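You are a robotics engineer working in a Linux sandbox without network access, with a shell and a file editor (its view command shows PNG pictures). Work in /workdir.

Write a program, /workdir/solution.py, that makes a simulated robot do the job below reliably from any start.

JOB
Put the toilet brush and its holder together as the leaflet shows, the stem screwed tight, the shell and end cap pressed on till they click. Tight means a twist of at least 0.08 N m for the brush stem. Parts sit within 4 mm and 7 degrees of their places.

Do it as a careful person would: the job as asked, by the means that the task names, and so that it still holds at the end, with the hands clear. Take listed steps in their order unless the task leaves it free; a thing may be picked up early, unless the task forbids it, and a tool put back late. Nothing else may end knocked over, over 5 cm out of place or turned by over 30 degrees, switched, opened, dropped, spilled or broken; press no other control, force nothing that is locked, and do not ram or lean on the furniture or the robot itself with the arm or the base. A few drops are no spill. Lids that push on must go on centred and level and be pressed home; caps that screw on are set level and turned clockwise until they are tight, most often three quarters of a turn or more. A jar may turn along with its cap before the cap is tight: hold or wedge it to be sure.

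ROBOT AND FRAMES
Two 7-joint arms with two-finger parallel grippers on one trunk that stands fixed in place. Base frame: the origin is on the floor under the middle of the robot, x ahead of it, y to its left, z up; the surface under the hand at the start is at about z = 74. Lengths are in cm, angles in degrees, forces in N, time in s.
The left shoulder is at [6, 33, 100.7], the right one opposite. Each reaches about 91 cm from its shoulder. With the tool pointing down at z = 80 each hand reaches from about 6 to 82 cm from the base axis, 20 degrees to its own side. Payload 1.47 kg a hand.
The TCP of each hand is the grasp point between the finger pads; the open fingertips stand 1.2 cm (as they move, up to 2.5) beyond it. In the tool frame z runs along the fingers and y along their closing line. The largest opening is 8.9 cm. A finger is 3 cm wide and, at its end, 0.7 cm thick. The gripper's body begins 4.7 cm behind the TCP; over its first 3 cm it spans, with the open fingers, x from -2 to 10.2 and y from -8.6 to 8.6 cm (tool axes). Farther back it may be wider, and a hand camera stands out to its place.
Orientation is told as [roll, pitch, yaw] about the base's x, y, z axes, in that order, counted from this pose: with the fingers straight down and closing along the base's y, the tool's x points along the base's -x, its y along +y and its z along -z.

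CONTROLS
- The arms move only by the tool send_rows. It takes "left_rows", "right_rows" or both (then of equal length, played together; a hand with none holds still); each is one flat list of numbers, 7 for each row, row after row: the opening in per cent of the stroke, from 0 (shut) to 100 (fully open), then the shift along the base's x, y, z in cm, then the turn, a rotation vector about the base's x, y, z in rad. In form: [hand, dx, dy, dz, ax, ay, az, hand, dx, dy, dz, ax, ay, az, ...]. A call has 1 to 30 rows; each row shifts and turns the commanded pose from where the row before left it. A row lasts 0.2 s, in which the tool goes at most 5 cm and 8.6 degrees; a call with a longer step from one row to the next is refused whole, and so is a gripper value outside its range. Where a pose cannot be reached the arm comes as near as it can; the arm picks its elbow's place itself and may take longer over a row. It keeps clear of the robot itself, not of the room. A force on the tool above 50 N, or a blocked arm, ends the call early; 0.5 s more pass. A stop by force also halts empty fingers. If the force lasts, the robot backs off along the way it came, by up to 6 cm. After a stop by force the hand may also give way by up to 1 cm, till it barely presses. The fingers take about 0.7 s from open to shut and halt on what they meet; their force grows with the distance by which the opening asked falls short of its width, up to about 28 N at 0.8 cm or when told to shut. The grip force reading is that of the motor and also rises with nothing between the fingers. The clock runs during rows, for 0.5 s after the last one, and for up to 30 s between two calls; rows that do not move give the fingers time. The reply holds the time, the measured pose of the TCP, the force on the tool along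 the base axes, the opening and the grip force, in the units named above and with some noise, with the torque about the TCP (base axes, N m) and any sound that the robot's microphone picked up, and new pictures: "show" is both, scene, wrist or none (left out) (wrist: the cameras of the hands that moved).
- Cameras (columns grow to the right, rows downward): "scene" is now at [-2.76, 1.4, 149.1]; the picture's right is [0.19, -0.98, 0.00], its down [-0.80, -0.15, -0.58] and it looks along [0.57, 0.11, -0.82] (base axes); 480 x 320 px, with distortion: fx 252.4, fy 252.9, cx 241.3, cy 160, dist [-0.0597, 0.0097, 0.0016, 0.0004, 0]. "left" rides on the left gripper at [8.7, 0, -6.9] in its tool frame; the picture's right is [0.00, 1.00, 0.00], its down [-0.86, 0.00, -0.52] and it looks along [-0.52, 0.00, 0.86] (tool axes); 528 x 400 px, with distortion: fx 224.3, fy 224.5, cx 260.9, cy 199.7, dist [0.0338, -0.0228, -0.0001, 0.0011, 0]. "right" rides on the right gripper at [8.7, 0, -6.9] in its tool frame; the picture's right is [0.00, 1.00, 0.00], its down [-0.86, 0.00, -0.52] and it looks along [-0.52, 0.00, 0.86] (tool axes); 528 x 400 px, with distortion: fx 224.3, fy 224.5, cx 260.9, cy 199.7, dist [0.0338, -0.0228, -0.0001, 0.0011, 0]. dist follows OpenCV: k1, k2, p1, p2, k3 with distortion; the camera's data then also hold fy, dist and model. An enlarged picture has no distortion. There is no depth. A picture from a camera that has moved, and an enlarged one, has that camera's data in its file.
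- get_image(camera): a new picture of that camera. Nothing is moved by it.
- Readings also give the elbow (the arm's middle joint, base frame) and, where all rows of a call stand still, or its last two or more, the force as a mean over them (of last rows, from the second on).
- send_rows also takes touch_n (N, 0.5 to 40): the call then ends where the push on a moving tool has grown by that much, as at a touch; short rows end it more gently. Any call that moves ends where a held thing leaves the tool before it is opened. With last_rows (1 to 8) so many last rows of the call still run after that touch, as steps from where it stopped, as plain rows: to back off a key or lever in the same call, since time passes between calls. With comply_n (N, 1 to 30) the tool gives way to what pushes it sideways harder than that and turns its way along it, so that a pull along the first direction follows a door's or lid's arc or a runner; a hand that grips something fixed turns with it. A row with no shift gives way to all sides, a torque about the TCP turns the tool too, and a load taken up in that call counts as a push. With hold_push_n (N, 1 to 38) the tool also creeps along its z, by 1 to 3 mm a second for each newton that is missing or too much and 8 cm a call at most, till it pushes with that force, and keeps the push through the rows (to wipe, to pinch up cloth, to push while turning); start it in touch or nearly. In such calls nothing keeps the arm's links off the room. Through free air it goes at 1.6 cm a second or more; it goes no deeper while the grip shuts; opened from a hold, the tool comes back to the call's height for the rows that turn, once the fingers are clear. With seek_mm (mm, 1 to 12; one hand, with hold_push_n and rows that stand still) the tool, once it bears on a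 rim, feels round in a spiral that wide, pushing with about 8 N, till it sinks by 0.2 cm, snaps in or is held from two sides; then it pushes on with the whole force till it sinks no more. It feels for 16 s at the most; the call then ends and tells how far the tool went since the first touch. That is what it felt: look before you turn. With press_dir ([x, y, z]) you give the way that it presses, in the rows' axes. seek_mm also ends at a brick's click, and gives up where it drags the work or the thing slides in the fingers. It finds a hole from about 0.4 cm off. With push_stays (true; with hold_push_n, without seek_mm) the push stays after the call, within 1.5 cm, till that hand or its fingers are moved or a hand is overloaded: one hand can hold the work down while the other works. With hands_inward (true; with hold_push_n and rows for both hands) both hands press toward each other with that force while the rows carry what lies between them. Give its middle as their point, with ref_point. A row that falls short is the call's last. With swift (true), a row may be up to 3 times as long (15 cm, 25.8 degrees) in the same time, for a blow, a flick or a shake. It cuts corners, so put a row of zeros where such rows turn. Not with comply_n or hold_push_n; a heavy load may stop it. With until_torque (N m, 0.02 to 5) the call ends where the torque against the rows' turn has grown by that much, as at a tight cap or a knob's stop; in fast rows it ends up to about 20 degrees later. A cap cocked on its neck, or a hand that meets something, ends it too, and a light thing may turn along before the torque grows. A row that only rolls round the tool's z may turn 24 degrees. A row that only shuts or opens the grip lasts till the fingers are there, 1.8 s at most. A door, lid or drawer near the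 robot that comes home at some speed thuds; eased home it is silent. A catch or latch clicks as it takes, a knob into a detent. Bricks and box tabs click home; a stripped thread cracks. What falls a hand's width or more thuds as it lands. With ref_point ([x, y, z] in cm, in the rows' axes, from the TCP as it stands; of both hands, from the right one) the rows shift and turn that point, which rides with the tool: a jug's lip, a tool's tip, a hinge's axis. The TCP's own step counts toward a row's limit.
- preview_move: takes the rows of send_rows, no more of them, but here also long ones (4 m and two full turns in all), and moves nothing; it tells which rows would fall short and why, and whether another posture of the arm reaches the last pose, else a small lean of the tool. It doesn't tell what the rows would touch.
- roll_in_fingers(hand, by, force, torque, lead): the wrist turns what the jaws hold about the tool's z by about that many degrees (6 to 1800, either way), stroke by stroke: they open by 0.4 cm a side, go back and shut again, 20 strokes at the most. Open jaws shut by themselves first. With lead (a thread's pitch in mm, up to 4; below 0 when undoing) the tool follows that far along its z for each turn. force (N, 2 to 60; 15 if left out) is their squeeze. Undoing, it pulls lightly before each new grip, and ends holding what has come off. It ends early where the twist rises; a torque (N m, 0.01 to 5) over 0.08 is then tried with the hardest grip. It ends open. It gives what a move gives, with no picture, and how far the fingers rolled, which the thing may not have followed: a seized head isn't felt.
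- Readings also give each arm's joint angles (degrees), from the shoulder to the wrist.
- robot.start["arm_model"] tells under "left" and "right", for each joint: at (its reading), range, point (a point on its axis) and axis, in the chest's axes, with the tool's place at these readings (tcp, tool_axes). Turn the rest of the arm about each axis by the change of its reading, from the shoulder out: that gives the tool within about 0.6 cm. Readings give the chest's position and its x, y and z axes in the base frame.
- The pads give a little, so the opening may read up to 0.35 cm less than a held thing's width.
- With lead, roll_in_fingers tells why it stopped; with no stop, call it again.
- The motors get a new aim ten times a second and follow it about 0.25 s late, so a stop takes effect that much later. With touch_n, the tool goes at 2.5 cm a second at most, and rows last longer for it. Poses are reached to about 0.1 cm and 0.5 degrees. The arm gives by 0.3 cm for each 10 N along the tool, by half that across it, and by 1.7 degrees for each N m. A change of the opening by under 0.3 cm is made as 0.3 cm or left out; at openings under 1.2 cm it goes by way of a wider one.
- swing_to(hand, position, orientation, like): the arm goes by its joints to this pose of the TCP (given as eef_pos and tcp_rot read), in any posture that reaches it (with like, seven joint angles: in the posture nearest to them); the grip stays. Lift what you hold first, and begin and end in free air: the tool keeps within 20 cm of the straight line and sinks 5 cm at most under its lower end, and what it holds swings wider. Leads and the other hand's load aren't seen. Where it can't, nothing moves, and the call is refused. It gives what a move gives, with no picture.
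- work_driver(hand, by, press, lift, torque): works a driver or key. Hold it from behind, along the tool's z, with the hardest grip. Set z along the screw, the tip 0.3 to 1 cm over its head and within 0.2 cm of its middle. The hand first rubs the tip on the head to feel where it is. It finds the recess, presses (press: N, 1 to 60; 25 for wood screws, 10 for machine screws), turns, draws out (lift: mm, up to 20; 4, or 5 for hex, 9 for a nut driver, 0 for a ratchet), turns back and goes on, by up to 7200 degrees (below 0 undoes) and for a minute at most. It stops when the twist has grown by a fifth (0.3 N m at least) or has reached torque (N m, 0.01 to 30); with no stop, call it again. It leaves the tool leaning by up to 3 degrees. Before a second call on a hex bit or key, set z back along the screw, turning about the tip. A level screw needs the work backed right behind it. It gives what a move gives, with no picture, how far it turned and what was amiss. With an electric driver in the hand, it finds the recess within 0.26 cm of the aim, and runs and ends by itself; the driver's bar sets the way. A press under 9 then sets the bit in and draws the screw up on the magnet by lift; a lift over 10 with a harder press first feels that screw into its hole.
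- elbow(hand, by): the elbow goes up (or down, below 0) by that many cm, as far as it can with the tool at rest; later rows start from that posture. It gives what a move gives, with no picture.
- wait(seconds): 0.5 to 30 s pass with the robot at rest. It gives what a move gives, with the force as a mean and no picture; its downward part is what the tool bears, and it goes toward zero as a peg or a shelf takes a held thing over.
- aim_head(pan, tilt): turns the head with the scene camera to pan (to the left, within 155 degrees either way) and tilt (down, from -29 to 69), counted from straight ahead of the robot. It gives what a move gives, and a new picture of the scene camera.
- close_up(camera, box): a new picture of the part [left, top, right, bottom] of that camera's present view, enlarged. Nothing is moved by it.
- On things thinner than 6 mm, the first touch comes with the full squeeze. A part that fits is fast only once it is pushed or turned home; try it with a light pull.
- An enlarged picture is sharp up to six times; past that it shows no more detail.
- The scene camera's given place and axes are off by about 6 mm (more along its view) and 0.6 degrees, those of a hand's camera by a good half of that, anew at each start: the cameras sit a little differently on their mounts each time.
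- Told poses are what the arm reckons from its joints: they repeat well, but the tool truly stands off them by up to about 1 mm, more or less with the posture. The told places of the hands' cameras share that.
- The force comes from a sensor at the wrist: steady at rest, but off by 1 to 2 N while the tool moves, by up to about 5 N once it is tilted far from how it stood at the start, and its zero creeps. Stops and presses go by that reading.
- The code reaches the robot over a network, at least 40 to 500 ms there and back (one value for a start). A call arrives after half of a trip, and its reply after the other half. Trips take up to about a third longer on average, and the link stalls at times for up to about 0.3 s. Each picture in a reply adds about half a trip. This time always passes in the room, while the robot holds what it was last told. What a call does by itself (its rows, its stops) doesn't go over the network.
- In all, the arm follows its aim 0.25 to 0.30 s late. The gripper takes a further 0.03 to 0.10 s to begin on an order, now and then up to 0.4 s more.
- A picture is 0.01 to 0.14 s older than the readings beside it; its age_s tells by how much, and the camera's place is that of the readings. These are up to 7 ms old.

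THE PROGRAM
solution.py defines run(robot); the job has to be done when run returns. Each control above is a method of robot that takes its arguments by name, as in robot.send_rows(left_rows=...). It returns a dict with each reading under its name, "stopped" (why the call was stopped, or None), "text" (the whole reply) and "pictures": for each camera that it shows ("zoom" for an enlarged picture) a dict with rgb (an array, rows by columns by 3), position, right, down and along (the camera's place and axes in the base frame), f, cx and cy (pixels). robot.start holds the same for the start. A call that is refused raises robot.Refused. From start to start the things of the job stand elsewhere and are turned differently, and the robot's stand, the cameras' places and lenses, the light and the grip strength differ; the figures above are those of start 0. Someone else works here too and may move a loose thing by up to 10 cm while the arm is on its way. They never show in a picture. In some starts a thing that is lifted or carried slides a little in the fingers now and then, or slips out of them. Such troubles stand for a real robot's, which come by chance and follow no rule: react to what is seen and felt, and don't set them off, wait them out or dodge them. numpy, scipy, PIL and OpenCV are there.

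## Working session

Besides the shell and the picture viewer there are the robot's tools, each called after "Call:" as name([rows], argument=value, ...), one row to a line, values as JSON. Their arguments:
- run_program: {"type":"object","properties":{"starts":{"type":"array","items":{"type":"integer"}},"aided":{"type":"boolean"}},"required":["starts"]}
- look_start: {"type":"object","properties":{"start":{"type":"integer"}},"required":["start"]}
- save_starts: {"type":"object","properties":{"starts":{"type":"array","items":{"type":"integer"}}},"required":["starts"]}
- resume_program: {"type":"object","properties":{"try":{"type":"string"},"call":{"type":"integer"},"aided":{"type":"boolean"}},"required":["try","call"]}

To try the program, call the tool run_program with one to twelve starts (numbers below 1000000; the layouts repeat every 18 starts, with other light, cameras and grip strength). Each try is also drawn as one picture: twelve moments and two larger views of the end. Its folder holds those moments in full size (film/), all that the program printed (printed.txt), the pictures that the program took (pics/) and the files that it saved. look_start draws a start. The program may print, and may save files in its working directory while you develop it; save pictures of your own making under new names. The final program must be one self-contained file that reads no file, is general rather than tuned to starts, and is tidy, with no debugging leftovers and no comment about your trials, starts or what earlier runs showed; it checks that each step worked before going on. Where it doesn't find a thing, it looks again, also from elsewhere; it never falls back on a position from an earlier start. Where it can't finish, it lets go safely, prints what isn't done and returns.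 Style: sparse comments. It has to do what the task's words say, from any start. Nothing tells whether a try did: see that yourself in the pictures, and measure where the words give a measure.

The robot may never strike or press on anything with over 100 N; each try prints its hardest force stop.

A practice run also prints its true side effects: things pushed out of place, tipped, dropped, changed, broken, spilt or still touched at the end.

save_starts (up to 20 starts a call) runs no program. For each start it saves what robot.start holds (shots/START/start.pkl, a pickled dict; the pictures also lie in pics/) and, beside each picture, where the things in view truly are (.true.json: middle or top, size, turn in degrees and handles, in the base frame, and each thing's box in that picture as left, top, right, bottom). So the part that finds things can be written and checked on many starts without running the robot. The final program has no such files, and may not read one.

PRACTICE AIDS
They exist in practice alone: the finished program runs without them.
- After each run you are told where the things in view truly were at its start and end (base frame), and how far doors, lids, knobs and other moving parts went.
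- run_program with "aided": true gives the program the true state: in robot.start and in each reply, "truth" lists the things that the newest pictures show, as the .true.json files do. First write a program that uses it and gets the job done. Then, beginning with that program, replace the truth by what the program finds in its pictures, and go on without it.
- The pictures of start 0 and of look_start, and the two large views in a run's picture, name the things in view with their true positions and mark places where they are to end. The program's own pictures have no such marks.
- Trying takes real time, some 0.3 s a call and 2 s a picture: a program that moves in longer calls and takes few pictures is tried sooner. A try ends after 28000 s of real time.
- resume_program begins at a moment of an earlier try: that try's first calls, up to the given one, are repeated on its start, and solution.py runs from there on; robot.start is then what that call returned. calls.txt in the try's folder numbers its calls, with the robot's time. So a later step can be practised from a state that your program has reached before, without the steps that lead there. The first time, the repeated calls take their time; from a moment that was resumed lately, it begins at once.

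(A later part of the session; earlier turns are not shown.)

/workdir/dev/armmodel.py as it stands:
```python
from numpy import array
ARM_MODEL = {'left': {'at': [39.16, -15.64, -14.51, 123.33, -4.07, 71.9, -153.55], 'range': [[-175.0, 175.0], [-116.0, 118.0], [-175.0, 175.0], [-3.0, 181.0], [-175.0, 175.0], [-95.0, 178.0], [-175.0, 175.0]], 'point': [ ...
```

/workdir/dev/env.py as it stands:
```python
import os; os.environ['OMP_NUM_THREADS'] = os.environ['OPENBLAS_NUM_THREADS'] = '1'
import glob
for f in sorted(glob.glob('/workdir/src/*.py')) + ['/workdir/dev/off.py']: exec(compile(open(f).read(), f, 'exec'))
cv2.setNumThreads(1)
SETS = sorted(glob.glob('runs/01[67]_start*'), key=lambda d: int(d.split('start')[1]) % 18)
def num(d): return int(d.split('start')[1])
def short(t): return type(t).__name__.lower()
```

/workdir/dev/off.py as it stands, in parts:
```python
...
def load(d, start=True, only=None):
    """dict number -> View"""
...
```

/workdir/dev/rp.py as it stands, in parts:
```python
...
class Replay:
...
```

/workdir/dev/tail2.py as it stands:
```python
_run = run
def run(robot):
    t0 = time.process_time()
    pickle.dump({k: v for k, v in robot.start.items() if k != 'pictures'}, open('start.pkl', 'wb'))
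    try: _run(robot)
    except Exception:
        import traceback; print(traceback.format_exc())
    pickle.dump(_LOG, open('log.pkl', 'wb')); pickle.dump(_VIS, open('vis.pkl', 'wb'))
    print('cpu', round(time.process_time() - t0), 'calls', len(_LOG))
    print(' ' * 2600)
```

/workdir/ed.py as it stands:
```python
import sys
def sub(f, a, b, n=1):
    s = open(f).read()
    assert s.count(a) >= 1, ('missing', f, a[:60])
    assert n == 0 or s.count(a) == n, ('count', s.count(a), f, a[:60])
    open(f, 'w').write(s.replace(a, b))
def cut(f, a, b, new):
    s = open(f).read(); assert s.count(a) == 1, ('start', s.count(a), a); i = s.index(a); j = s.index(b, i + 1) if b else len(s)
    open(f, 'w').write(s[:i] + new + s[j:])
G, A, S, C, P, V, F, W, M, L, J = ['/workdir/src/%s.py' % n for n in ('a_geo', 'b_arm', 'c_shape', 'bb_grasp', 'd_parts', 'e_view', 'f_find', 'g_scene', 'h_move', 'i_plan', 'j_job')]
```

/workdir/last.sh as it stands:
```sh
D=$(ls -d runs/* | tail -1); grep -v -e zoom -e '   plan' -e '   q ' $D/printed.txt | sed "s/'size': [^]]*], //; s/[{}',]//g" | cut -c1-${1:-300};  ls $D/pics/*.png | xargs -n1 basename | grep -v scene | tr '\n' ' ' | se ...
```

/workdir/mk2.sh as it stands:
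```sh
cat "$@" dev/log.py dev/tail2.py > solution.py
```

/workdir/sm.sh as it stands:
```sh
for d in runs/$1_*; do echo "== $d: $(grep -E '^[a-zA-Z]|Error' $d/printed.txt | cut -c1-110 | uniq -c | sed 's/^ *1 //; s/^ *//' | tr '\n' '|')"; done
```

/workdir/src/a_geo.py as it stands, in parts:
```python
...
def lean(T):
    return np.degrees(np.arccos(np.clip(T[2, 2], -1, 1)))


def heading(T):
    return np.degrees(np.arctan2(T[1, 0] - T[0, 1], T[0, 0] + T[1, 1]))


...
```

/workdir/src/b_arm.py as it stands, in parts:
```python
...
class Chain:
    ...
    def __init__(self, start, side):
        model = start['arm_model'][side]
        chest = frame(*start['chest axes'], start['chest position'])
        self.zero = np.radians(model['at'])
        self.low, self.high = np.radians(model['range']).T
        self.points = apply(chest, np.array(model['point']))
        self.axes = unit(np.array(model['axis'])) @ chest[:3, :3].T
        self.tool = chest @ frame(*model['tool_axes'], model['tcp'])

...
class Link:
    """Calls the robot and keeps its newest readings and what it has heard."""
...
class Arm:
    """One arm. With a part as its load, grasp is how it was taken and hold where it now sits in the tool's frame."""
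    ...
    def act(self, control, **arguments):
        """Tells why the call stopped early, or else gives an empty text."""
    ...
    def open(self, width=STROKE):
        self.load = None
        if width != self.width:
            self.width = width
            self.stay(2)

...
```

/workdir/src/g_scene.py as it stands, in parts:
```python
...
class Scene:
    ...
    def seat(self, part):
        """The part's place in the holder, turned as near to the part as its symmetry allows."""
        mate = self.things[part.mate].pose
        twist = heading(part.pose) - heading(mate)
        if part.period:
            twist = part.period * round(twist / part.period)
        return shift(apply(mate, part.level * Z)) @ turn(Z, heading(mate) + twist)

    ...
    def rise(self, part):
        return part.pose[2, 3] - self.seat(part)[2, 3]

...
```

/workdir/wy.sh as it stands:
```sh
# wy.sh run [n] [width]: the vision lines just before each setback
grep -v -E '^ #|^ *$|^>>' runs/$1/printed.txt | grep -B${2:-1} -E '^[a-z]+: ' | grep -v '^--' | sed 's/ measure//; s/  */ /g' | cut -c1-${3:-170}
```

Call:
run_program(starts=[16,17,2,4], aided=true)

```text
start 16: the program ran to its end; ended at 850 s after 763 calls; force stops 0; side effects: none; picture: runs/027_start16/film.png
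truly, at the start (base frame, cm): holder foot middle [47.6, 12.7, 74.9], turned -162.0 degrees; drip cup middle [43.4, 43.0, 79.6], turned 138.0 degrees; brush head middle [26.4, 2.5, 80.9], turned 157.0 degrees; splash guard middle [36.7, 27.1, 75.2], turned -41.0 degrees; handle grip middle [35.9, 12.7, 78.2], turned 22.0 degrees; holder shell middle [62.5, 48.0, 77.3], turned 49.0 degrees; brush stem middle [50.5, -21.4, 83.0], turned -92.0 degrees; end cap middle [42.0, -2.9, 75.0], turned -77.0 degrees; brush parts board middle [40.6, -15.6, 75.6], turned -92.0 degrees; cistern block box middle [56.0, -33.5, 78.1], turned -86.0 degrees; cistern block box middle [65.0, -33.0, 78.1], turned -96.0 degrees; brush leaflet middle [70.4, 11.5, 87.3], turned -89.0 degrees; holder parts board middle [43.5, 46.3, 74.5], turned -91.0 degrees; yellow display tray left inner wall middle [60.5, -43.1, 74.1], turned to 0.0 degrees (shut 90.0, open 0.0); yellow display tray left front ear middle [51.1, -48.9, 74.1], turned to 0.0 degrees (shut 90.0, open 0.0); yellow display tray left wall top middle [60.5, -46.0, 74.1], turned to 0.0 degrees (shut 90.0, open 0.0)
truly, at the end (base frame, cm): holder foot middle [47.7, 12.6, 74.9], turned -164.0 degrees; drip cup middle [47.6, 12.5, 81.7], turned -166.0 degrees; brush head middle [47.5, 12.5, 84.2], turned -166.0 degrees; splash guard middle [36.7, 27.1, 75.2], turned -41.0 degrees; handle grip middle [35.9, 12.7, 78.2], turned 22.0 degrees; holder shell middle [47.7, 12.6, 80.1], turned -164.0 degrees; brush stem middle [50.9, -19.7, 83.0], turned -96.0 degrees; end cap middle [42.0, -2.9, 75.0], turned -77.0 degrees; cistern block box middle [56.0, -33.5, 78.1], turned -86.0 degrees; yellow display tray left front ear middle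 [51.1, -48.9, 74.1], turned to 0.0 degrees (shut 90.0, open 0.0); holder parts board middle [43.5, 46.3, 74.5], turned -91.0 degrees; bleach ticket middle [48.6, 77.2, 77.1], turned -90.0 degrees; brush parts board middle [40.8, -14.4, 75.6], turned -89.0 degrees; cistern block box middle [65.0, -33.0, 78.1], turned -96.0 degrees; small toilet cleaner bottle middle [61.5, 70.1, 82.9], turned 78.0 degrees; yellow display tray left inner wall middle [60.5, -43.1, 74.1], turned to 0.0 degrees (shut 90.0, open 0.0)
truly, parts that move: yellow display tray left inner wall turns from 90 (shut) to 0 (open) degrees: 0 at the start, 0 to 0 on the way, 0 at the end; yellow display tray left front ear turns from 90 (shut) to 0 (open) degrees: 0 at the start, 0 to 0 on the way, 0 at the end; yellow display tray left wall top turns from 90 (shut) to 0 (open) degrees: 0 at the start, 0 to 0 on the way, 0 at the end; yellow display tray left outer wall turns from 90 (shut) to 0 (open) degrees: 0 at the start, 0 to 0 on the way, 0 at the end

start 17: the program ran to its end; ended at 785 s after 595 calls; force stops 0; side effects: none; picture: runs/027_start17/film.png
truly, at the start (base frame, cm): holder foot middle [50.3, 8.9, 74.9], turned 172.0 degrees; drip cup middle [48.1, 36.0, 79.6], turned 144.0 degrees; brush head middle [57.1, -0.7, 80.9], turned -72.0 degrees; splash guard middle [35.4, 21.8, 75.2], turned -10.0 degrees; handle grip middle [66.5, -21.1, 78.2], turned 48.0 degrees; holder shell middle [52.3, 23.8, 76.9], turned -7.0 degrees; brush stem middle [51.3, -27.0, 83.0], turned -88.0 degrees; end cap middle [33.0, -2.9, 75.0], turned -2.0 degrees; brush parts board middle [41.0, -21.9, 75.6], turned -88.0 degrees; cistern block box middle [56.0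, -38.5, 78.1], turned -86.0 degrees; brush leaflet middle [73.9, 9.2, 87.3], turned -100.0 degrees; cistern block box middle [65.0, -38.0, 78.1], turned -96.0 degrees; yellow display tray left inner wall middle [60.5, -48.1, 74.1], turned to 0.0 degrees (shut 90.0, open 0.0); yellow display tray left front ear middle [51.1, -53.9, 74.1], turned to 0.0 degrees (shut 90.0, open 0.0); yellow display tray left wall top middle [60.5, -51.0, 74.1], turned to 0.0 degrees (shut 90.0, open 0.0); holder parts board middle [43.5, 41.0, 74.5], turned -90.0 degrees
truly, at the end (base frame, cm): holder foot middle [50.6, 9.0, 74.9], turned 176.0 degrees; drip cup middle [50.6, 9.0, 81.7], turned 174.0 degrees; brush head middle [50.7, 9.0, 84.2], turned -7.0 degrees; splash guard middle [50.6, 9.1, 87.7], turned 39.0 degrees; handle grip middle [50.7, 9.1, 101.3], turned 115.0 degrees; holder shell middle [50.6, 9.0, 80.1], turned -4.0 degrees; brush stem middle [50.7, 9.1, 98.3], turned -36.0 degrees; end cap middle [50.7, 9.1, 106.6], turned 16.0 degrees; cistern block box middle [56.0, -38.5, 78.1], turned -86.0 degrees; brush parts board middle [41.0, -21.9, 75.6], turned -88.0 degrees; bleach ticket middle [48.6, 72.2, 77.1], turned -90.0 degrees; toilet cleaner ticket middle [53.4, 72.2, 77.1], turned -90.0 degrees; small toilet cleaner bottle middle [61.5, 65.1, 82.9], turned 78.0 degrees; cistern block box middle [65.0, -38.0, 78.1], turned -96.0 degrees; yellow display tray left front ear middle [51.1, -53.9, 74.1], turned to 0.0 degrees (shut 90.0, open 0.0); small floor cleaner bottle middle [61.6, 74.0, 82.9], turned -100.0 degrees
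truly, parts that move: yellow display tray left inner wall turns from 90 (shut) to 0 (open) degrees: 0 at the start, 0 to 0 on the way, 0 at the end; yellow display tray left front ear turns from 90 (shut) to 0 (open) degrees: 0 at the start, 0 to 0 on the way, 0 at the end; yellow display tray left wall top turns from 90 (shut) to 0 (open) degrees: 0 at the start, 0 to 0 on the way, 0 at the end; yellow display tray left outer wall turns from 90 (shut) to 0 (open) degrees: 0 at the start, 0 to 0 on the way, 0 at the end; yellow display tray left back ear turns from 90 (shut) to 0 (open) degrees: 0 at the start, 0 to 0 on the way, 0 at the end

start 2: the program ran to its end; ended at 561 s after 416 calls; force stops 0; side effects: none; picture: runs/027_start2/film.png
truly, at the start (base frame, cm): holder foot middle [54.2, 15.6, 74.9], turned -145.0 degrees; drip cup middle [47.3, 46.9, 79.6], turned -84.0 degrees; brush head middle [35.0, 7.3, 80.9], turned -76.0 degrees; splash guard middle [53.0, 33.8, 75.6], turned -105.0 degrees; handle grip middle [43.3, 4.4, 78.2], turned 44.0 degrees; holder shell middle [64.7, 50.9, 77.4], turned -129.0 degrees; brush stem middle [55.2, -24.1, 83.0], turned -96.0 degrees; end cap middle [52.6, 4.2, 75.0], turned -129.0 degrees; brush parts board middle [45.8, -17.6, 75.6], turned -96.0 degrees; brush leaflet middle [75.1, 18.9, 87.3], turned -91.0 degrees; cistern block box middle [61.0, -33.5, 78.1], turned -86.0 degrees; holder parts board middle [47.3, 46.9, 74.5], turned -84.0 degrees; cistern block box middle [70.0, -33.0, 78.1], turned -96.0 degrees
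truly, at the end (base frame, cm): holder foot middle [54.2, 15.6, 74.9], turned -145.0 degrees; drip cup middle [54.3, 15.6, 81.7], turned -147.0 degrees; brush head middle [54.3, 15.7, 84.2], turned -147.0 degrees; splash guard middle [54.3, 15.7, 87.0], turned -147.0 degrees; handle grip middle [54.4, 15.7, 101.3], turned 112.0 degrees; holder shell middle [54.2, 15.6, 80.1], turned -145.0 degrees; brush stem middle [54.3, 15.7, 98.3], turned 34.0 degrees; end cap middle [54.3, 15.7, 106.6], turned -61.0 degrees; cistern block box middle [61.0, -33.5, 78.1], turned -86.0 degrees; brush parts board middle [45.8, -17.6, 75.6], turned -96.0 degrees; holder parts board middle [47.3, 46.9, 74.5], turned -84.0 degrees; yellow display tray left front ear middle [56.1, -48.9, 74.1], turned to 0.0 degrees (shut 90.0, open 0.0); bleach ticket middle [53.6, 77.2, 77.1], turned -90.0 degrees
truly, parts that move: yellow display tray left front ear turns from 90 (shut) to 0 (open) degrees: 0 at the start, 0 to 0 on the way, 0 at the end; yellow display tray left inner wall turns from 90 (shut) to 0 (open) degrees: 0 at the start, 0 to 0 on the way, 0 at the end; yellow display tray left wall top turns from 90 (shut) to 0 (open) degrees: 0 at the start, 0 to 0 on the way, 0 at the end; yellow display tray left outer wall turns from 90 (shut) to 0 (open) degrees: 0 at the start, 0 to 0 on the way, 0 at the end; yellow display tray left back ear turns from 90 (shut) to 0 (open) degrees: 0 at the start, 0 to 0 on the way, 0 at the end

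start 4: the program ran to its end; ended at 690 s after 500 calls; force stops 0; side effects: none; picture: runs/027_start4/film.png
truly, at the start (base frame, cm): holder foot middle [55.6, 22.2, 74.9], turned -150.0 degrees; drip cup middle [47.6, 46.9, 79.6], turned 74.0 degrees; brush head middle [63.5, 4.4, 80.9], turned 140.0 degrees; splash guard middle [37.4, 14.5, 75.2], turned 131.0 degrees; handle grip middle [53.4, -19.9, 79.0], turned -84.0 degrees; holder shell middle [73.1, 55.4, 76.9], turned -99.0 degrees; brush stem middle [57.6, -16.7, 83.0], turned -86.0 degrees; end cap middle [54.7, 32.5, 75.0], turned -55.0 degrees; brush parts board middle [47.2, -11.9, 75.6], turned -86.0 degrees; brush leaflet middle [77.8, 21.0, 87.3], turned -91.0 degrees; cistern block box middle [61.0, -28.5, 78.1], turned -86.0 degrees; holder parts board middle [46.0, 51.1, 74.5], turned -76.0 degrees; cistern block box middle [70.0, -28.0, 78.1], turned -96.0 degrees; yellow display tray left front ear middle [56.1, -43.9, 74.1], turned to 0.0 degrees (shut 90.0, open 0.0); yellow display tray left inner wall middle [65.5, -38.1, 74.1], turned to 0.0 degrees (shut 90.0, open 0.0)
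truly, at the end (base frame, cm): holder foot middle [55.5, 22.2, 74.9], turned -149.0 degrees; drip cup middle [55.5, 22.2, 81.7], turned 29.0 degrees; brush head middle [55.5, 22.2, 84.2], turned -149.0 degrees; splash guard middle [55.5, 22.2, 87.7], turned -135.0 degrees; handle grip middle [55.5, 22.2, 101.3], turned -83.0 degrees; holder shell middle [55.5, 22.2, 80.1], turned 31.0 degrees; brush stem middle [55.5, 22.2, 98.3], turned -14.0 degrees; end cap middle [55.5, 22.2, 106.6], turned -167.0 degrees; cistern block box middle [61.0, -28.5, 78.1], turned -86.0 degrees; holder parts board middle [46.0, 51.1, 74.5], turned -76.0 degrees; yellow display tray left front ear middle [56.1, -43.9, 74.1], turned to 0.0 degrees (shut 90.0, open 0.0); brush parts board middle [47.2, -12.0, 75.6], turned -86.0 degrees
truly, parts that move: yellow display tray left front ear turns from 90 (shut) to 0 (open) degrees: 0 at the start, 0 to 0 on the way, 0 at the end; yellow display tray left inner wall turns from 90 (shut) to 0 (open) degrees: 0 at the start, 0 to 0 on the way, 0 at the end; yellow display tray left wall top turns from 90 (shut) to 0 (open) degrees: 0 at the start, 0 to 0 on the way, 0 at the end; yellow display tray left outer wall turns from 90 (shut) to 0 (open) degrees: 0 at the start, 0 to 0 on the way, 0 at the end; yellow display tray front wall turns from 90 (shut) to 0 (open) degrees: 0 at the start, 0 to 0 on the way, 0 at the end; yellow display tray left back ear turns from 90 (shut) to 0 (open) degrees: 0 at the start, 0 to 0 on the way, 0 at the end
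```

```bash
cd /workdir; bash sm.sh 027; cat tr.py | head -20; for s in 17 4; do python3 tr.py 027_start$s guard | tail -4; grep -h -E -B3 " roll " runs/027_start$s/printed.txt | sed "s/{'by.*0.11}//; s/, 'press_dir': \[0, 0, -1\]//" | cut -c1-170; done
```

```text
== runs/027_start16: 12 head: it does not sit in its place|Stopped: the head could not be put in its place.|Not done. These are not in their places: head, guard, stem, grip, cap.|cpu 90 calls 763|
== runs/027_start17: shell: it is not as it was|cup: it slipped out of the fingers|cup: it had to be pushed to a freer spot|2 head: it does not sit in its place|Not done. These are not in their places: guard.|cpu 69 calls 592|
== runs/027_start2: The brush and its holder are put together.|cpu 54 calls 416|
== runs/027_start4: shell: it does not show where it should|head: it does not sit in its place|Not done. These are not in their places: guard.|cpu 59 calls 499|
import pickle, sys
L = pickle.load(open(f'runs/{sys.argv[1]}/log.pkl', 'rb')); last = {}
for e in L:
    for t in e[3].get('truth', []):
        if any(a in t['name'] for a in sys.argv[2:]):
            k = (t['centre'], t['yaw'], t['tilt']); o = last.get(t['name'])
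            if not o or max(abs(a - b) for a, b in zip(o[0], k[0])) > .25 or abs(o[1] - k[1]) > 3 or abs(o[2] - k[2]) > 2: print(e[0], t['name'], *k); last[t['name']] = k
401 splash guard [50.4, 8.8, 94.5] -6.0 0
405 splash guard [50.4, 9.0, 93.1] -7.0 1
406 splash guard [50.4, 9.0, 87.0] -6.0 0
447 splash guard [50.6, 9.1, 87.7] 39.0 0
 #445 t536 send9 R {'touch_n': 5} [50.36, 8.92, 106.48] [0.3, 0.2, -129.9] F [-0.4, 0.5, 0.9] op 1.21 stopped in row 9 (right hand): the force on the tool changed by as m
 #446 t537 send4 R {'touch_n': 5} [50.35, 8.92, 106.47] [0.3, 0.2, -129.9] F [-0.1, 0.7, 1.2] op 1.21 stopped in row 4 (right hand): the force on the tool changed by as m
>> screw right stem
 #447 t598 roll R  [50.46, 9.03, 106.18] [0.0, -0.3, 59.9] F [-0.1, 0.6, 0.2] op 1.87 fingers rolled: 1070.0 | strokes: 7
 #448 t617 roll R  [50.48, 9.04, 106.16] [0.0, 0.3, -139.8] F [-0.3, 0.5, 0.6] op 1.87 fingers rolled: 8.0 | strokes: 2 | stopped: the twist at the wrist rose to the torq
282 splash guard [55.7, 22.2, 94.8] -149.0 0
286 splash guard [55.6, 22.2, 93.0] -148.0 0
287 splash guard [55.6, 22.2, 87.0] -148.0 0
351 splash guard [55.4, 22.2, 87.7] -135.0 0
 #349 t440 send9 L {'touch_n': 5} [55.53, 22.18, 106.53] [-0.4, -0.8, 174.3] F [0.1, -0.4, 0.5] op 1.2 stopped in row 9 (left hand): the force on the tool changed by as m
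 #350 t441 send4 L {'touch_n': 5} [55.56, 22.16, 106.53] [-0.4, -0.8, 174.3] F [-0.1, -0.4, 0.4] op 1.2 stopped in row 4 (left hand): the force on the tool changed by as 
>> screw left stem
 #351 t501 roll L  [55.66, 22.18, 106.45] [0.4, 0.2, 14.2] F [0.0, -0.2, 0.2] op 1.88 fingers rolled: 1060.0 | strokes: 7
 #352 t520 roll L  [55.7, 22.12, 106.45] [-0.2, -0.1, 175.1] F [-0.1, -0.1, 0.0] op 1.88 fingers rolled: 10.0 | strokes: 2 | stopped: the twist at the wrist rose to the t
```

```bash
cd /workdir && bash wy.sh 027_start16 | grep V | head -3; bash wy.sh 027_start17 | grep "head \[";  bash wy.sh 027_start4 | grep V; cat > dev/t14.py <<'EOF'
exec(open('dev/rp.py').read().split("if __name__")[0])
for run in sys.argv[1:]:
    R = Replay(run); sc = R.sc; out = []
    for k, v in enumerate(R.vis):
        if v['fn'] == 'measure' and v['arm'] is None and len(v['things']) > 1 and v['things'][1] == 'foot':
            sc.mounted = [sc.things[n] for n in v['mounted']]
            for n, t in sc.things.items(): t.pose = v['after'][n]
            p = sc.things[v['things'][0]]; s = sc.seat(p)
            out.append(f'{p.name}{k} a{norm((p.pose - s)[:2, 3]):.2f} r{sc.rise(p):.2f} l{lean(p.pose):.1f} y{heading(p.pose) - heading(s):.1f}')
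    print(run, ' | '.join(out[:7]))
EOF
python3 dev/t14.py 027_start16 027_start17 027_start4 027_start2; python3 tr.py 027_start16 head | tail -4; python3 tr.py 027_start16 "brush parts"
```

```text
 V32 lrs head [47.63 12.87 84.19] l1 e1.15/1.21 err[ 0. 0.1 -0. ] ; cup [47.65 12.71 81.68] l0 e1.16/1.21 err[ 0. 0. -0.]
 V38 lrs head [47.57 12.87 84.18] l1 e1.17/1.23 err[ 0.1 0.1 -0. ] ; cup [47.59 12.71 81.66] l0 e1.16/1.22 err[-0. 0. -0.]
 V47 lrs head [47.61 12.79 84.17] l1 e1.14/1.20 err[ 0. 0.1 -0. ] ; cup [47.59 12.7 81.65] l0 e1.19/1.24 err[-0. 0. -0.1]
 V46 lrs head [50.4 9.07 84.22] l2 e1.03/1.08 err[0. 0.2 0. ] ; cup [50.34 8.86 81.69] l0 e1.17/1.21 err[ 0. -0. -0.]
 V53 lrs head [50.39 9.08 84.22] l2 e1.02/1.07 err[-0. 0.1 0. ] ; cup [50.33 8.89 81.69] l0 e1.14/1.18 err[ 0. -0. -0.]
 V17 lrs shell [55.42 22.06 80.17] l0 e0.13/0.15 err[ 0. -0.6 -0.3] ; foot [55.38 22.08 74.87] l0 e0.83/0.95 err[-0.1 -0.1 -0. ]
 V36 lrs head [55.59 21.88 84.12] l2 e1.20/1.26 err[-0. -0.3 -0.1] ; cup [55.49 22.07 81.62] l0 e1.18/1.25 err[-0.1 -0.1 -0.1]
027_start16 cup25 a0.03 r-0.00 l0.1 y0.1 | head32 a0.31 r0.01 l1.2 y7.2 | head38 a0.34 r0.02 l1.4 y7.1 | head47 a0.24 r0.02 l1.2 y8.7 | head56 a0.30 r0.02 l1.5 y9.3 | head65 a0.14 r0.02 l0.8 y12.0 | head74 a0.06 r0.01 l0.7 y17.4
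027_start17 cup39 a0.06 r-0.01 l0.0 y-0.1 | head46 a0.51 r0.03 l2.4 y-352.2 | head53 a0.44 r0.03 l2.1 y-351.5 | head57 a0.27 r0.03 l1.2 y3.6 | guard63 a0.07 r0.00 l0.2 y0.1 | stem69 a0.02 r0.04 l0.1 y0.0 | grip75 a0.07 r1.40 l1.3 y0.0
027_start4 cup29 a0.03 r-0.01 l0.1 y0.4 | head36 a0.43 r0.01 l1.9 y-3.3 | head42 a0.12 r0.01 l0.7 y0.7 | guard48 a0.07 r0.00 l0.1 y0.7 | stem55 a0.02 r0.06 l0.3 y0.0 | grip61 a0.05 r1.66 l1.2 y0.0 | grip63 a0.04 r0.02 l0.9 y0.0
027_start2 cup22 a0.08 r0.00 l0.1 y-0.4 | head29 a0.18 r0.02 l0.7 y1.2 | guard36 a0.06 r0.00 l0.2 y0.1 | stem43 a0.02 r0.05 l0.1 y0.0 | grip49 a0.10 r1.05 l1.2 y0.0 | grip51 a0.09 r0.00 l0.3 y0.0
742 brush head [47.7, 12.4, 94.2] -174.0 1
746 brush head [47.6, 12.5, 94.1] -167.0 1
747 brush head [47.6, 12.6, 85.7] -166.0 1
748 brush head [47.6, 12.5, 84.2] -166.0 1
1 brush parts board [40.6, -15.6, 75.6] -92.0 0
83 brush parts board [40.7, -14.6, 75.6] -89.0 0
```

```bash
cd /workdir && cat > am.py <<'EOF'
import pickle, sys
st = pickle.load(open(f'/workdir/runs/{sys.argv[1]}/start.pkl', 'rb'))
open('/workdir/dev/armmodel.py', 'w').write('from numpy import array\nARM_MODEL = ' + repr(st['arm_model']) + '\n')
EOF
python3 am.py 027_start4; cat > dev/x13.py <<'EOF'
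def run(robot):
    link = Link(robot); link.readings.setdefault('arm_model', ARM_MODEL)
    arm = Arm(link, 'left'); arm.width = 0
    def tell():
        r = link('close_up', camera='right', box=[190, 130, 350, 290])
        print('   ', [(t['name'][-5:], t['centre'], t['yaw'], t['tilt']) for t in r['truth'] if t['name'] in ('splash guard', 'brush head', 'brush stem')], r['left_wrist_torque'])
    tell()
    for i in range(8):
        arm.act('roll_in_fingers', hand='left', by=150, lead=1, torque=0.11); tell()
EOF
bash mk2.sh src/*.py dev/armmodel.py dev/x13.py
```

```text
(no output)
```

Call:
resume_program(try="027_start4", call=350, aided=true)

```text
start 4: the program ran to its end; ended at 437 s after 1 calls; force stops 0; side effects: brush stem is still touched; picture: runs/028_start4/film.png
truly, at the start (base frame, cm): holder foot middle [55.6, 22.2, 74.9], turned -150.0 degrees; drip cup middle [47.6, 46.9, 79.6], turned 74.0 degrees; brush head middle [63.5, 4.4, 80.9], turned 140.0 degrees; splash guard middle [37.4, 14.5, 75.2], turned 131.0 degrees; handle grip middle [53.4, -19.9, 79.0], turned -84.0 degrees; holder shell middle [73.1, 55.4, 76.9], turned -99.0 degrees; brush stem middle [57.6, -16.7, 83.0], turned -86.0 degrees; end cap middle [54.7, 32.5, 75.0], turned -55.0 degrees; brush parts board middle [47.2, -11.9, 75.6], turned -86.0 degrees; brush leaflet middle [77.8, 21.0, 87.3], turned -91.0 degrees; cistern block box middle [61.0, -28.5, 78.1], turned -86.0 degrees; holder parts board middle [46.0, 51.1, 74.5], turned -76.0 degrees; cistern block box middle [70.0, -28.0, 78.1], turned -96.0 degrees; yellow display tray left front ear middle [56.1, -43.9, 74.1], turned to 0.0 degrees (shut 90.0, open 0.0); yellow display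 tray left inner wall middle [65.5, -38.1, 74.1], turned to 0.0 degrees (shut 90.0, open 0.0)
truly, at the end (base frame, cm): holder foot middle [55.6, 22.2, 74.9], turned -150.0 degrees; drip cup middle [55.7, 21.9, 79.6], turned 27.0 degrees; brush head middle [55.6, 22.0, 82.1], turned -153.0 degrees; splash guard middle [55.7, 21.9, 85.0], turned -153.0 degrees; handle grip middle [53.3, -20.0, 79.0], turned -84.0 degrees; holder shell middle [51.2, 29.0, 77.9], turned 31.0 degrees; brush stem middle [55.7, 22.2, 97.7], turned -15.0 degrees; end cap middle [57.4, 33.5, 75.0], turned -66.0 degrees; brush leaflet middle [77.8, 21.0, 87.3], turned -91.0 degrees; cistern block box middle [61.0, -28.5, 78.1], turned -86.0 degrees; yellow display tray left front ear middle [56.1, -43.9, 74.1], turned to 0.0 degrees (shut 90.0, open 0.0); holder parts board middle [46.0, 51.1, 74.5], turned -76.0 degrees; brush parts board middle [47.2, -12.0, 75.6], turned -86.0 degrees
truly, parts that move: yellow display tray left front ear turns from 90 (shut) to 0 (open) degrees: 0 at the start, 0 to 0 on the way, 0 at the end; yellow display tray left inner wall turns from 90 (shut) to 0 (open) degrees: 0 at the start, 0 to 0 on the way, 0 at the end; yellow display tray left wall top turns from 90 (shut) to 0 (open) degrees: 0 at the start, 0 to 0 on the way, 0 at the end; yellow display tray left outer wall turns from 90 (shut) to 0 (open) degrees: 0 at the start, 0 to 0 on the way, 0 at the end; yellow display tray front wall turns from 90 (shut) to 0 (open) degrees: 0 at the start, 0 to 0 on the way, 0 at the end; yellow display tray left back ear turns from 90 (shut) to 0 (open) degrees: 0 at the start, 0 to 0 on the way, 0 at the end
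```

```bash
cd /workdir && ls runs/027_start4/film runs/027_start17/film runs/022_start14/film | tr '\n' ' '; python3 - <<'EOF'
import pickle, glob
for d in sorted(glob.glob('/workdir/runs/02[2467]_*')):
    L = pickle.load(open(d + '/log.pkl', 'rb'))
    ks = [i for i, e in enumerate(L) if e[1] == 'roll_in_fingers']
    if not ks: continue
    h = L[ks[0]][2]['hand']; out = []
    for i in [ks[0] - 1] + ks[:2]:
        r = L[i][3]; T = {t['name']: t for t in r['truth']}
        f = lambda n: (f"{T[n]['centre'][0]},{T[n]['centre'][1]},{T[n]['centre'][2]}/{T[n]['yaw']:.0f}/{T[n]['tilt']}" if n in T else '-')
        out.append(f"   tcp{r[h + '_eef_pos']} tz{r[h + '_wrist_torque'][2]} st {f('brush stem')} gd {f('splash guard')} ft {f('holder foot')}")
    print(d[-11:], h); print('\n'.join(out[:2]))
EOF
```

```text
runs/022_start14/film: 00_0s.png 01_18s.png 02_51s.png 03_84s.png 04_110s.png 05_142s.png 06_230s.png 07_307s.png 08_398s.png 09_503s.png 10_754s.png 11_844s.png  runs/027_start17/film: 00_0s.png 01_30s.png 02_69s.png 03_105s.png 04_132s.png 05_187s.png 06_234s.png 07_328s.png 08_410s.png 09_598s.png 10_703s.png 11_785s.png  runs/027_start4/film: 00_0s.png 01_18s.png 02_66s.png 03_90s.png 04_112s.png 05_144s.png 06_199s.png 07_256s.png 08_320s.png 09_397s.png 10_617s.png 11_690s.png /022_start1 left
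   tcp[48.28, 15.64, 106.53] tz0.02 st 48.4,15.5,98.6/-14/0 gd 48.3,15.7,87.0/131/0 ft 48.2,15.6,74.9/-49/0
   tcp[48.45, 15.71, 106.15] tz0.02 st 48.3,15.6,98.3/37/0 gd 48.3,15.6,87.0/131/0 ft 48.2,15.6,74.9/-49/0
022_start14 left
   tcp[52.24, 9.06, 106.45] tz0.01 st 52.3,9.0,98.6/146/0 gd 52.3,9.1,87.0/104/0 ft 52.2,9.2,74.9/103/0
   tcp[52.25, 9.05, 106.43] tz0.02 st 52.2,9.1,98.8/84/1 gd 52.2,9.3,87.7/135/0 ft 52.0,9.5,74.9/107/0
/022_start5 left
   tcp[56.94, 25.12, 106.52] tz0.01 st 57.0,25.1,98.6/22/1 gd 56.9,25.0,87.0/-114/0 ft 56.8,25.1,74.9/66/0
   tcp[56.97, 25.2, 106.27] tz0.0 st 56.8,25.1,98.3/21/0 gd 56.8,25.1,87.0/-115/0 ft 56.8,25.1,74.9/66/0
/024_start0 left
   tcp[48.87, 13.13, 106.44] tz0.01 st 49.1,13.0,98.6/-152/0 gd 49.1,13.1,87.0/-173/0 ft 49.0,13.1,74.9/-173/0
   tcp[49.0, 13.06, 106.38] tz0.0 st 49.1,13.1,98.3/-112/0 gd 49.1,13.1,87.0/-174/0 ft 49.0,13.1,74.9/-173/0
024_start12 left
   tcp[48.85, 16.27, 106.27] tz0.01 st 48.9,16.3,98.6/61/0 gd 48.9,16.3,87.0/61/0 ft 48.9,16.2,74.9/-120/0
   tcp[48.83, 16.17, 105.96] tz0.01 st 48.9,16.3,98.3/90/0 gd 48.8,16.3,87.0/60/0 ft 48.9,16.2,74.9/-120/0
/024_start3 right
   tcp[48.24, 9.68, 106.49] tz0.01 st 48.3,9.7,98.6/-43/0 gd 48.3,9.7,87.0/-51/0 ft 48.2,9.6,74.9/131/0
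   tcp[48.09, 9.64, 106.32] tz0.01 st 48.1,9.6,98.3/-21/0 gd 48.0,9.7,87.0/-52/0 ft 47.9,9.7,74.9/132/0
/024_start6 left
   tcp[59.13, 24.39, 106.42] tz0.0 st 59.0,24.4,98.6/-87/0 gd 59.1,24.4,87.0/72/0 ft 58.9,24.4,74.9/-107/0
   tcp[59.12, 24.45, 106.06] tz0.0 st 58.8,24.6,98.3/-57/0 gd 58.8,24.6,87.0/70/0 ft 58.8,24.4,74.9/-108/0
026_start14 right
   tcp[52.81, 6.8, 106.5] tz0.0 st 52.8,6.8,98.6/-55/0 gd 52.8,6.9,87.0/93/0 ft 52.8,7.0,74.9/93/0
   tcp[52.78, 6.78, 106.27] tz0.0 st 52.8,6.9,98.3/-45/0 gd 52.8,6.9,87.0/91/0 ft 52.8,7.0,74.9/93/0
027_start17 right
   tcp[50.35, 8.92, 106.47] tz-0.01 st 50.4,9.0,98.6/-43/0 gd 50.4,9.0,87.0/-6/0 ft 50.3,8.9,74.9/173/0
   tcp[50.46, 9.03, 106.18] tz0.0 st 50.6,9.1,98.3/-31/0 gd 50.6,9.1,87.7/39/0 ft 50.6,9.0,74.9/176/0
/027_start2 left
   tcp[54.34, 15.49, 106.5] tz-0.01 st 54.4,15.6,98.6/31/0 gd 54.3,15.6,87.0/-145/0 ft 54.3,15.5,74.9/-145/0
   tcp[54.26, 15.57, 106.15] tz-0.01 st 54.3,15.6,98.3/52/0 gd 54.3,15.7,87.0/-147/0 ft 54.2,15.6,74.9/-145/0
/027_start4 left
   tcp[55.56, 22.16, 106.53] tz0.01 st 55.6,22.2,98.6/-14/1 gd 55.6,22.3,87.0/-148/0 ft 55.6,22.2,74.9/-150/0
   tcp[55.66, 22.18, 106.45] tz0.01 st 55.4,22.2,98.3/5/0 gd 55.4,22.2,87.7/-135/0 ft 55.5,22.2,74.9/-149/0
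```

```bash
cd /workdir && python3 am.py 027_start2; grep -B2 -m1 " roll " runs/027_start2/printed.txt | cut -c1-100; grep -v '^ *$' runs/028_start4/printed.txt | tail -5 | cut -c1-200; python3 - <<'EOF'
from ed import *
sub('dev/x13.py', "r['left_wrist_torque']", "link.readings.get('left_wrist_torque')")
exec(open('dev/armmodel.py').read()); print(ARM_MODEL['left']['range'])
EOF
bash mk2.sh src/*.py dev/armmodel.py dev/x13.py
```

```text
 #268 t317 send4 L {'touch_n': 5} [54.34, 15.49, 106.5] [0.0, 0.1, 168.8] F [-0.2, 0.4, 0.5] op 1.17
>> screw left stem
 #269 t376 roll L {'by': 1440, 'lead': 1, 'torque': 0.11} [54.26, 15.57, 106.15] [-0.4, -0.2, 8.7] F
  File "solution.py", line 1774, in tell
    print('   ', [(t['name'][-5:], t['centre'], t['yaw'], t['tilt']) for t in r['truth'] if t['name'] in ('splash guard', 'brush head', 'brush stem')], r['left_wrist_torque'])
                                                                                                                                                        ~^^^^^^^^^^^^^^^^^^^^^
KeyError: 'left_wrist_torque'
cpu 0 calls 1
[[-175.0, 175.0], [-116.0, 118.0], [-175.0, 175.0], [-3.0, 181.0], [-175.0, 175.0], [-95.0, 178.0], [-175.0, 175.0]]
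```

Call:
resume_program(try="027_start2", call=268, aided=true)

```text
start 2: the program ran to its end; ended at 450 s after 17 calls; force stops 0; side effects: none; picture: runs/029_start2/film.png
truly, at the start (base frame, cm): holder foot middle [54.2, 15.6, 74.9], turned -145.0 degrees; drip cup middle [47.3, 46.9, 79.6], turned -84.0 degrees; brush head middle [35.0, 7.3, 80.9], turned -76.0 degrees; splash guard middle [53.0, 33.8, 75.6], turned -105.0 degrees; handle grip middle [43.3, 4.4, 78.2], turned 44.0 degrees; holder shell middle [64.7, 50.9, 77.4], turned -129.0 degrees; brush stem middle [55.2, -24.1, 83.0], turned -96.0 degrees; end cap middle [52.6, 4.2, 75.0], turned -129.0 degrees; brush parts board middle [45.8, -17.6, 75.6], turned -96.0 degrees; brush leaflet middle [75.1, 18.9, 87.3], turned -91.0 degrees; cistern block box middle [61.0, -33.5, 78.1], turned -86.0 degrees; holder parts board middle [47.3, 46.9, 74.5], turned -84.0 degrees; cistern block box middle [70.0, -33.0, 78.1], turned -96.0 degrees
truly, at the end (base frame, cm): holder foot middle [54.2, 15.5, 74.9], turned -145.0 degrees; drip cup middle [54.2, 15.5, 81.7], turned -147.0 degrees; brush head middle [54.2, 15.4, 84.2], turned -147.0 degrees; splash guard middle [54.2, 15.5, 87.0], turned -147.0 degrees; handle grip middle [43.3, 4.4, 78.2], turned 44.0 degrees; holder shell middle [54.2, 15.5, 80.1], turned -145.0 degrees; brush stem middle [54.2, 15.4, 98.3], turned 33.0 degrees; end cap middle [52.6, 4.2, 75.0], turned -129.0 degrees; brush leaflet middle [75.1, 18.9, 87.3], turned -91.0 degrees; cistern block box middle [61.0, -33.5, 78.1], turned -86.0 degrees; brush parts board middle [45.8, -17.6, 75.6], turned -96.0 degrees; yellow display tray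 left front ear middle [56.1, -48.9, 74.1], turned to 0.0 degrees (shut 90.0, open 0.0)
truly, parts that move: yellow display tray left front ear turns from 90 (shut) to 0 (open) degrees: 0 at the start, 0 to 0 on the way, 0 at the end; yellow display tray left inner wall turns from 90 (shut) to 0 (open) degrees: 0 at the start, 0 to 0 on the way, 0 at the end; yellow display tray left wall top turns from 90 (shut) to 0 (open) degrees: 0 at the start, 0 to 0 on the way, 0 at the end; yellow display tray left outer wall turns from 90 (shut) to 0 (open) degrees: 0 at the start, 0 to 0 on the way, 0 at the end; yellow display tray left back ear turns from 90 (shut) to 0 (open) degrees: 0 at the start, 0 to 0 on the way, 0 at the end
```

```bash
cd /workdir; d=$(ls -d runs/* | tail -1); echo $d; grep -v -E '^ *$| pic ' $d/printed.txt | sed "s/{'by.*0.11}//" | cut -c1-180
```

```text
runs/029_start2
    [(' head', [54.4, 15.6, 84.2], -147.0, 0), ('guard', [54.3, 15.6, 87.0], -145.0, 0), (' stem', [54.4, 15.6, 98.6], 31.0, 0)] [-0.05, -0.15, -0.01]
 #2 t324 roll L  [54.32, 15.53, 106.44] [-0.2, -0.1, 18.8] F [-0.6, 0.5, -0.1] op 1.87 fingers rolled: 150.0 | strokes: 2
    [(' head', [54.3, 15.5, 84.2], -149.0, 0), ('guard', [54.2, 15.6, 87.0], -147.0, 0), (' stem', [54.3, 15.5, 98.5], -119.0, 0)] [-0.08, -0.1, -0.01]
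 #4 t346 roll L  [54.32, 15.48, 106.39] [-0.3, 0.2, 48.7] F [-0.4, 0.2, -0.4] op 1.87 fingers rolled: 150.0 | strokes: 3
    [(' head', [54.3, 15.6, 84.2], -150.0, 0), ('guard', [54.2, 15.6, 87.0], -147.0, 0), (' stem', [54.3, 15.6, 98.5], 91.0, 0)] [-0.03, -0.07, -0.01]
 #6 t360 roll L  [54.42, 15.37, 106.35] [0.0, 0.1, 19.0] F [-0.5, 0.5, -0.3] op 1.87 fingers rolled: 150.0 | strokes: 2
    [(' head', [54.3, 15.6, 84.2], -150.0, 0), ('guard', [54.2, 15.6, 87.0], -147.0, 0), (' stem', [54.3, 15.6, 98.4], -59.0, 0)] [-0.08, -0.08, -0.01]
 #8 t381 roll L  [54.43, 15.36, 106.23] [0.1, 0.6, 48.8] F [-0.7, 0.2, -0.2] op 1.87 fingers rolled: 150.0 | strokes: 3
    [(' head', [54.2, 15.6, 84.2], -149.0, 0), ('guard', [54.3, 15.6, 87.0], -147.0, 0), (' stem', [54.2, 15.6, 98.4], 153.0, 0)] [-0.03, -0.11, -0.01]
 #10 t396 roll L  [54.34, 15.37, 106.23] [0.1, 0.6, 18.5] F [-0.5, 0.3, 0.1] op 1.87 fingers rolled: 150.0 | strokes: 2
    [(' head', [54.2, 15.5, 84.2], -149.0, 0), ('guard', [54.2, 15.6, 87.0], -147.0, 0), (' stem', [54.2, 15.5, 98.4], 3.0, 0)] [-0.06, -0.08, -0.01]
 #12 t417 roll L  [54.38, 15.4, 106.2] [0.2, 0.6, 48.6] F [-0.6, 0.4, -0.1] op 1.87 fingers rolled: 150.0 | strokes: 3
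    [(' head', [54.2, 15.5, 84.2], -150.0, 0), ('guard', [54.2, 15.6, 87.0], -147.0, 0), (' stem', [54.2, 15.5, 98.3], -146.0, 0)] [-0.06, -0.09, -0.01]
 #14 t431 roll L  [54.35, 15.27, 106.13] [0.3, 0.5, 18.6] F [-0.2, 0.6, -0.3] op 1.87 fingers rolled: 150.0 | strokes: 2
    [(' head', [54.2, 15.5, 84.2], -149.0, 0), ('guard', [54.2, 15.6, 87.0], -147.0, 0), (' stem', [54.2, 15.5, 98.3], 64.0, 0)] [-0.08, -0.03, 0.0]
 #16 t450 roll L  [54.33, 15.29, 106.11] [0.3, -0.4, 107.5] F [-0.2, 0.4, -0.2] op 1.87 fingers rolled: 21.0 | strokes: 2 | stopped: the twist at the wrist rose to the torque asked
    [(' head', [54.2, 15.4, 84.2], -147.0, 0), ('guard', [54.2, 15.5, 87.0], -147.0, 0), (' stem', [54.2, 15.4, 98.3], 33.0, 0)] [-0.08, -0.03, -0.01]
cpu 0 calls 17
```

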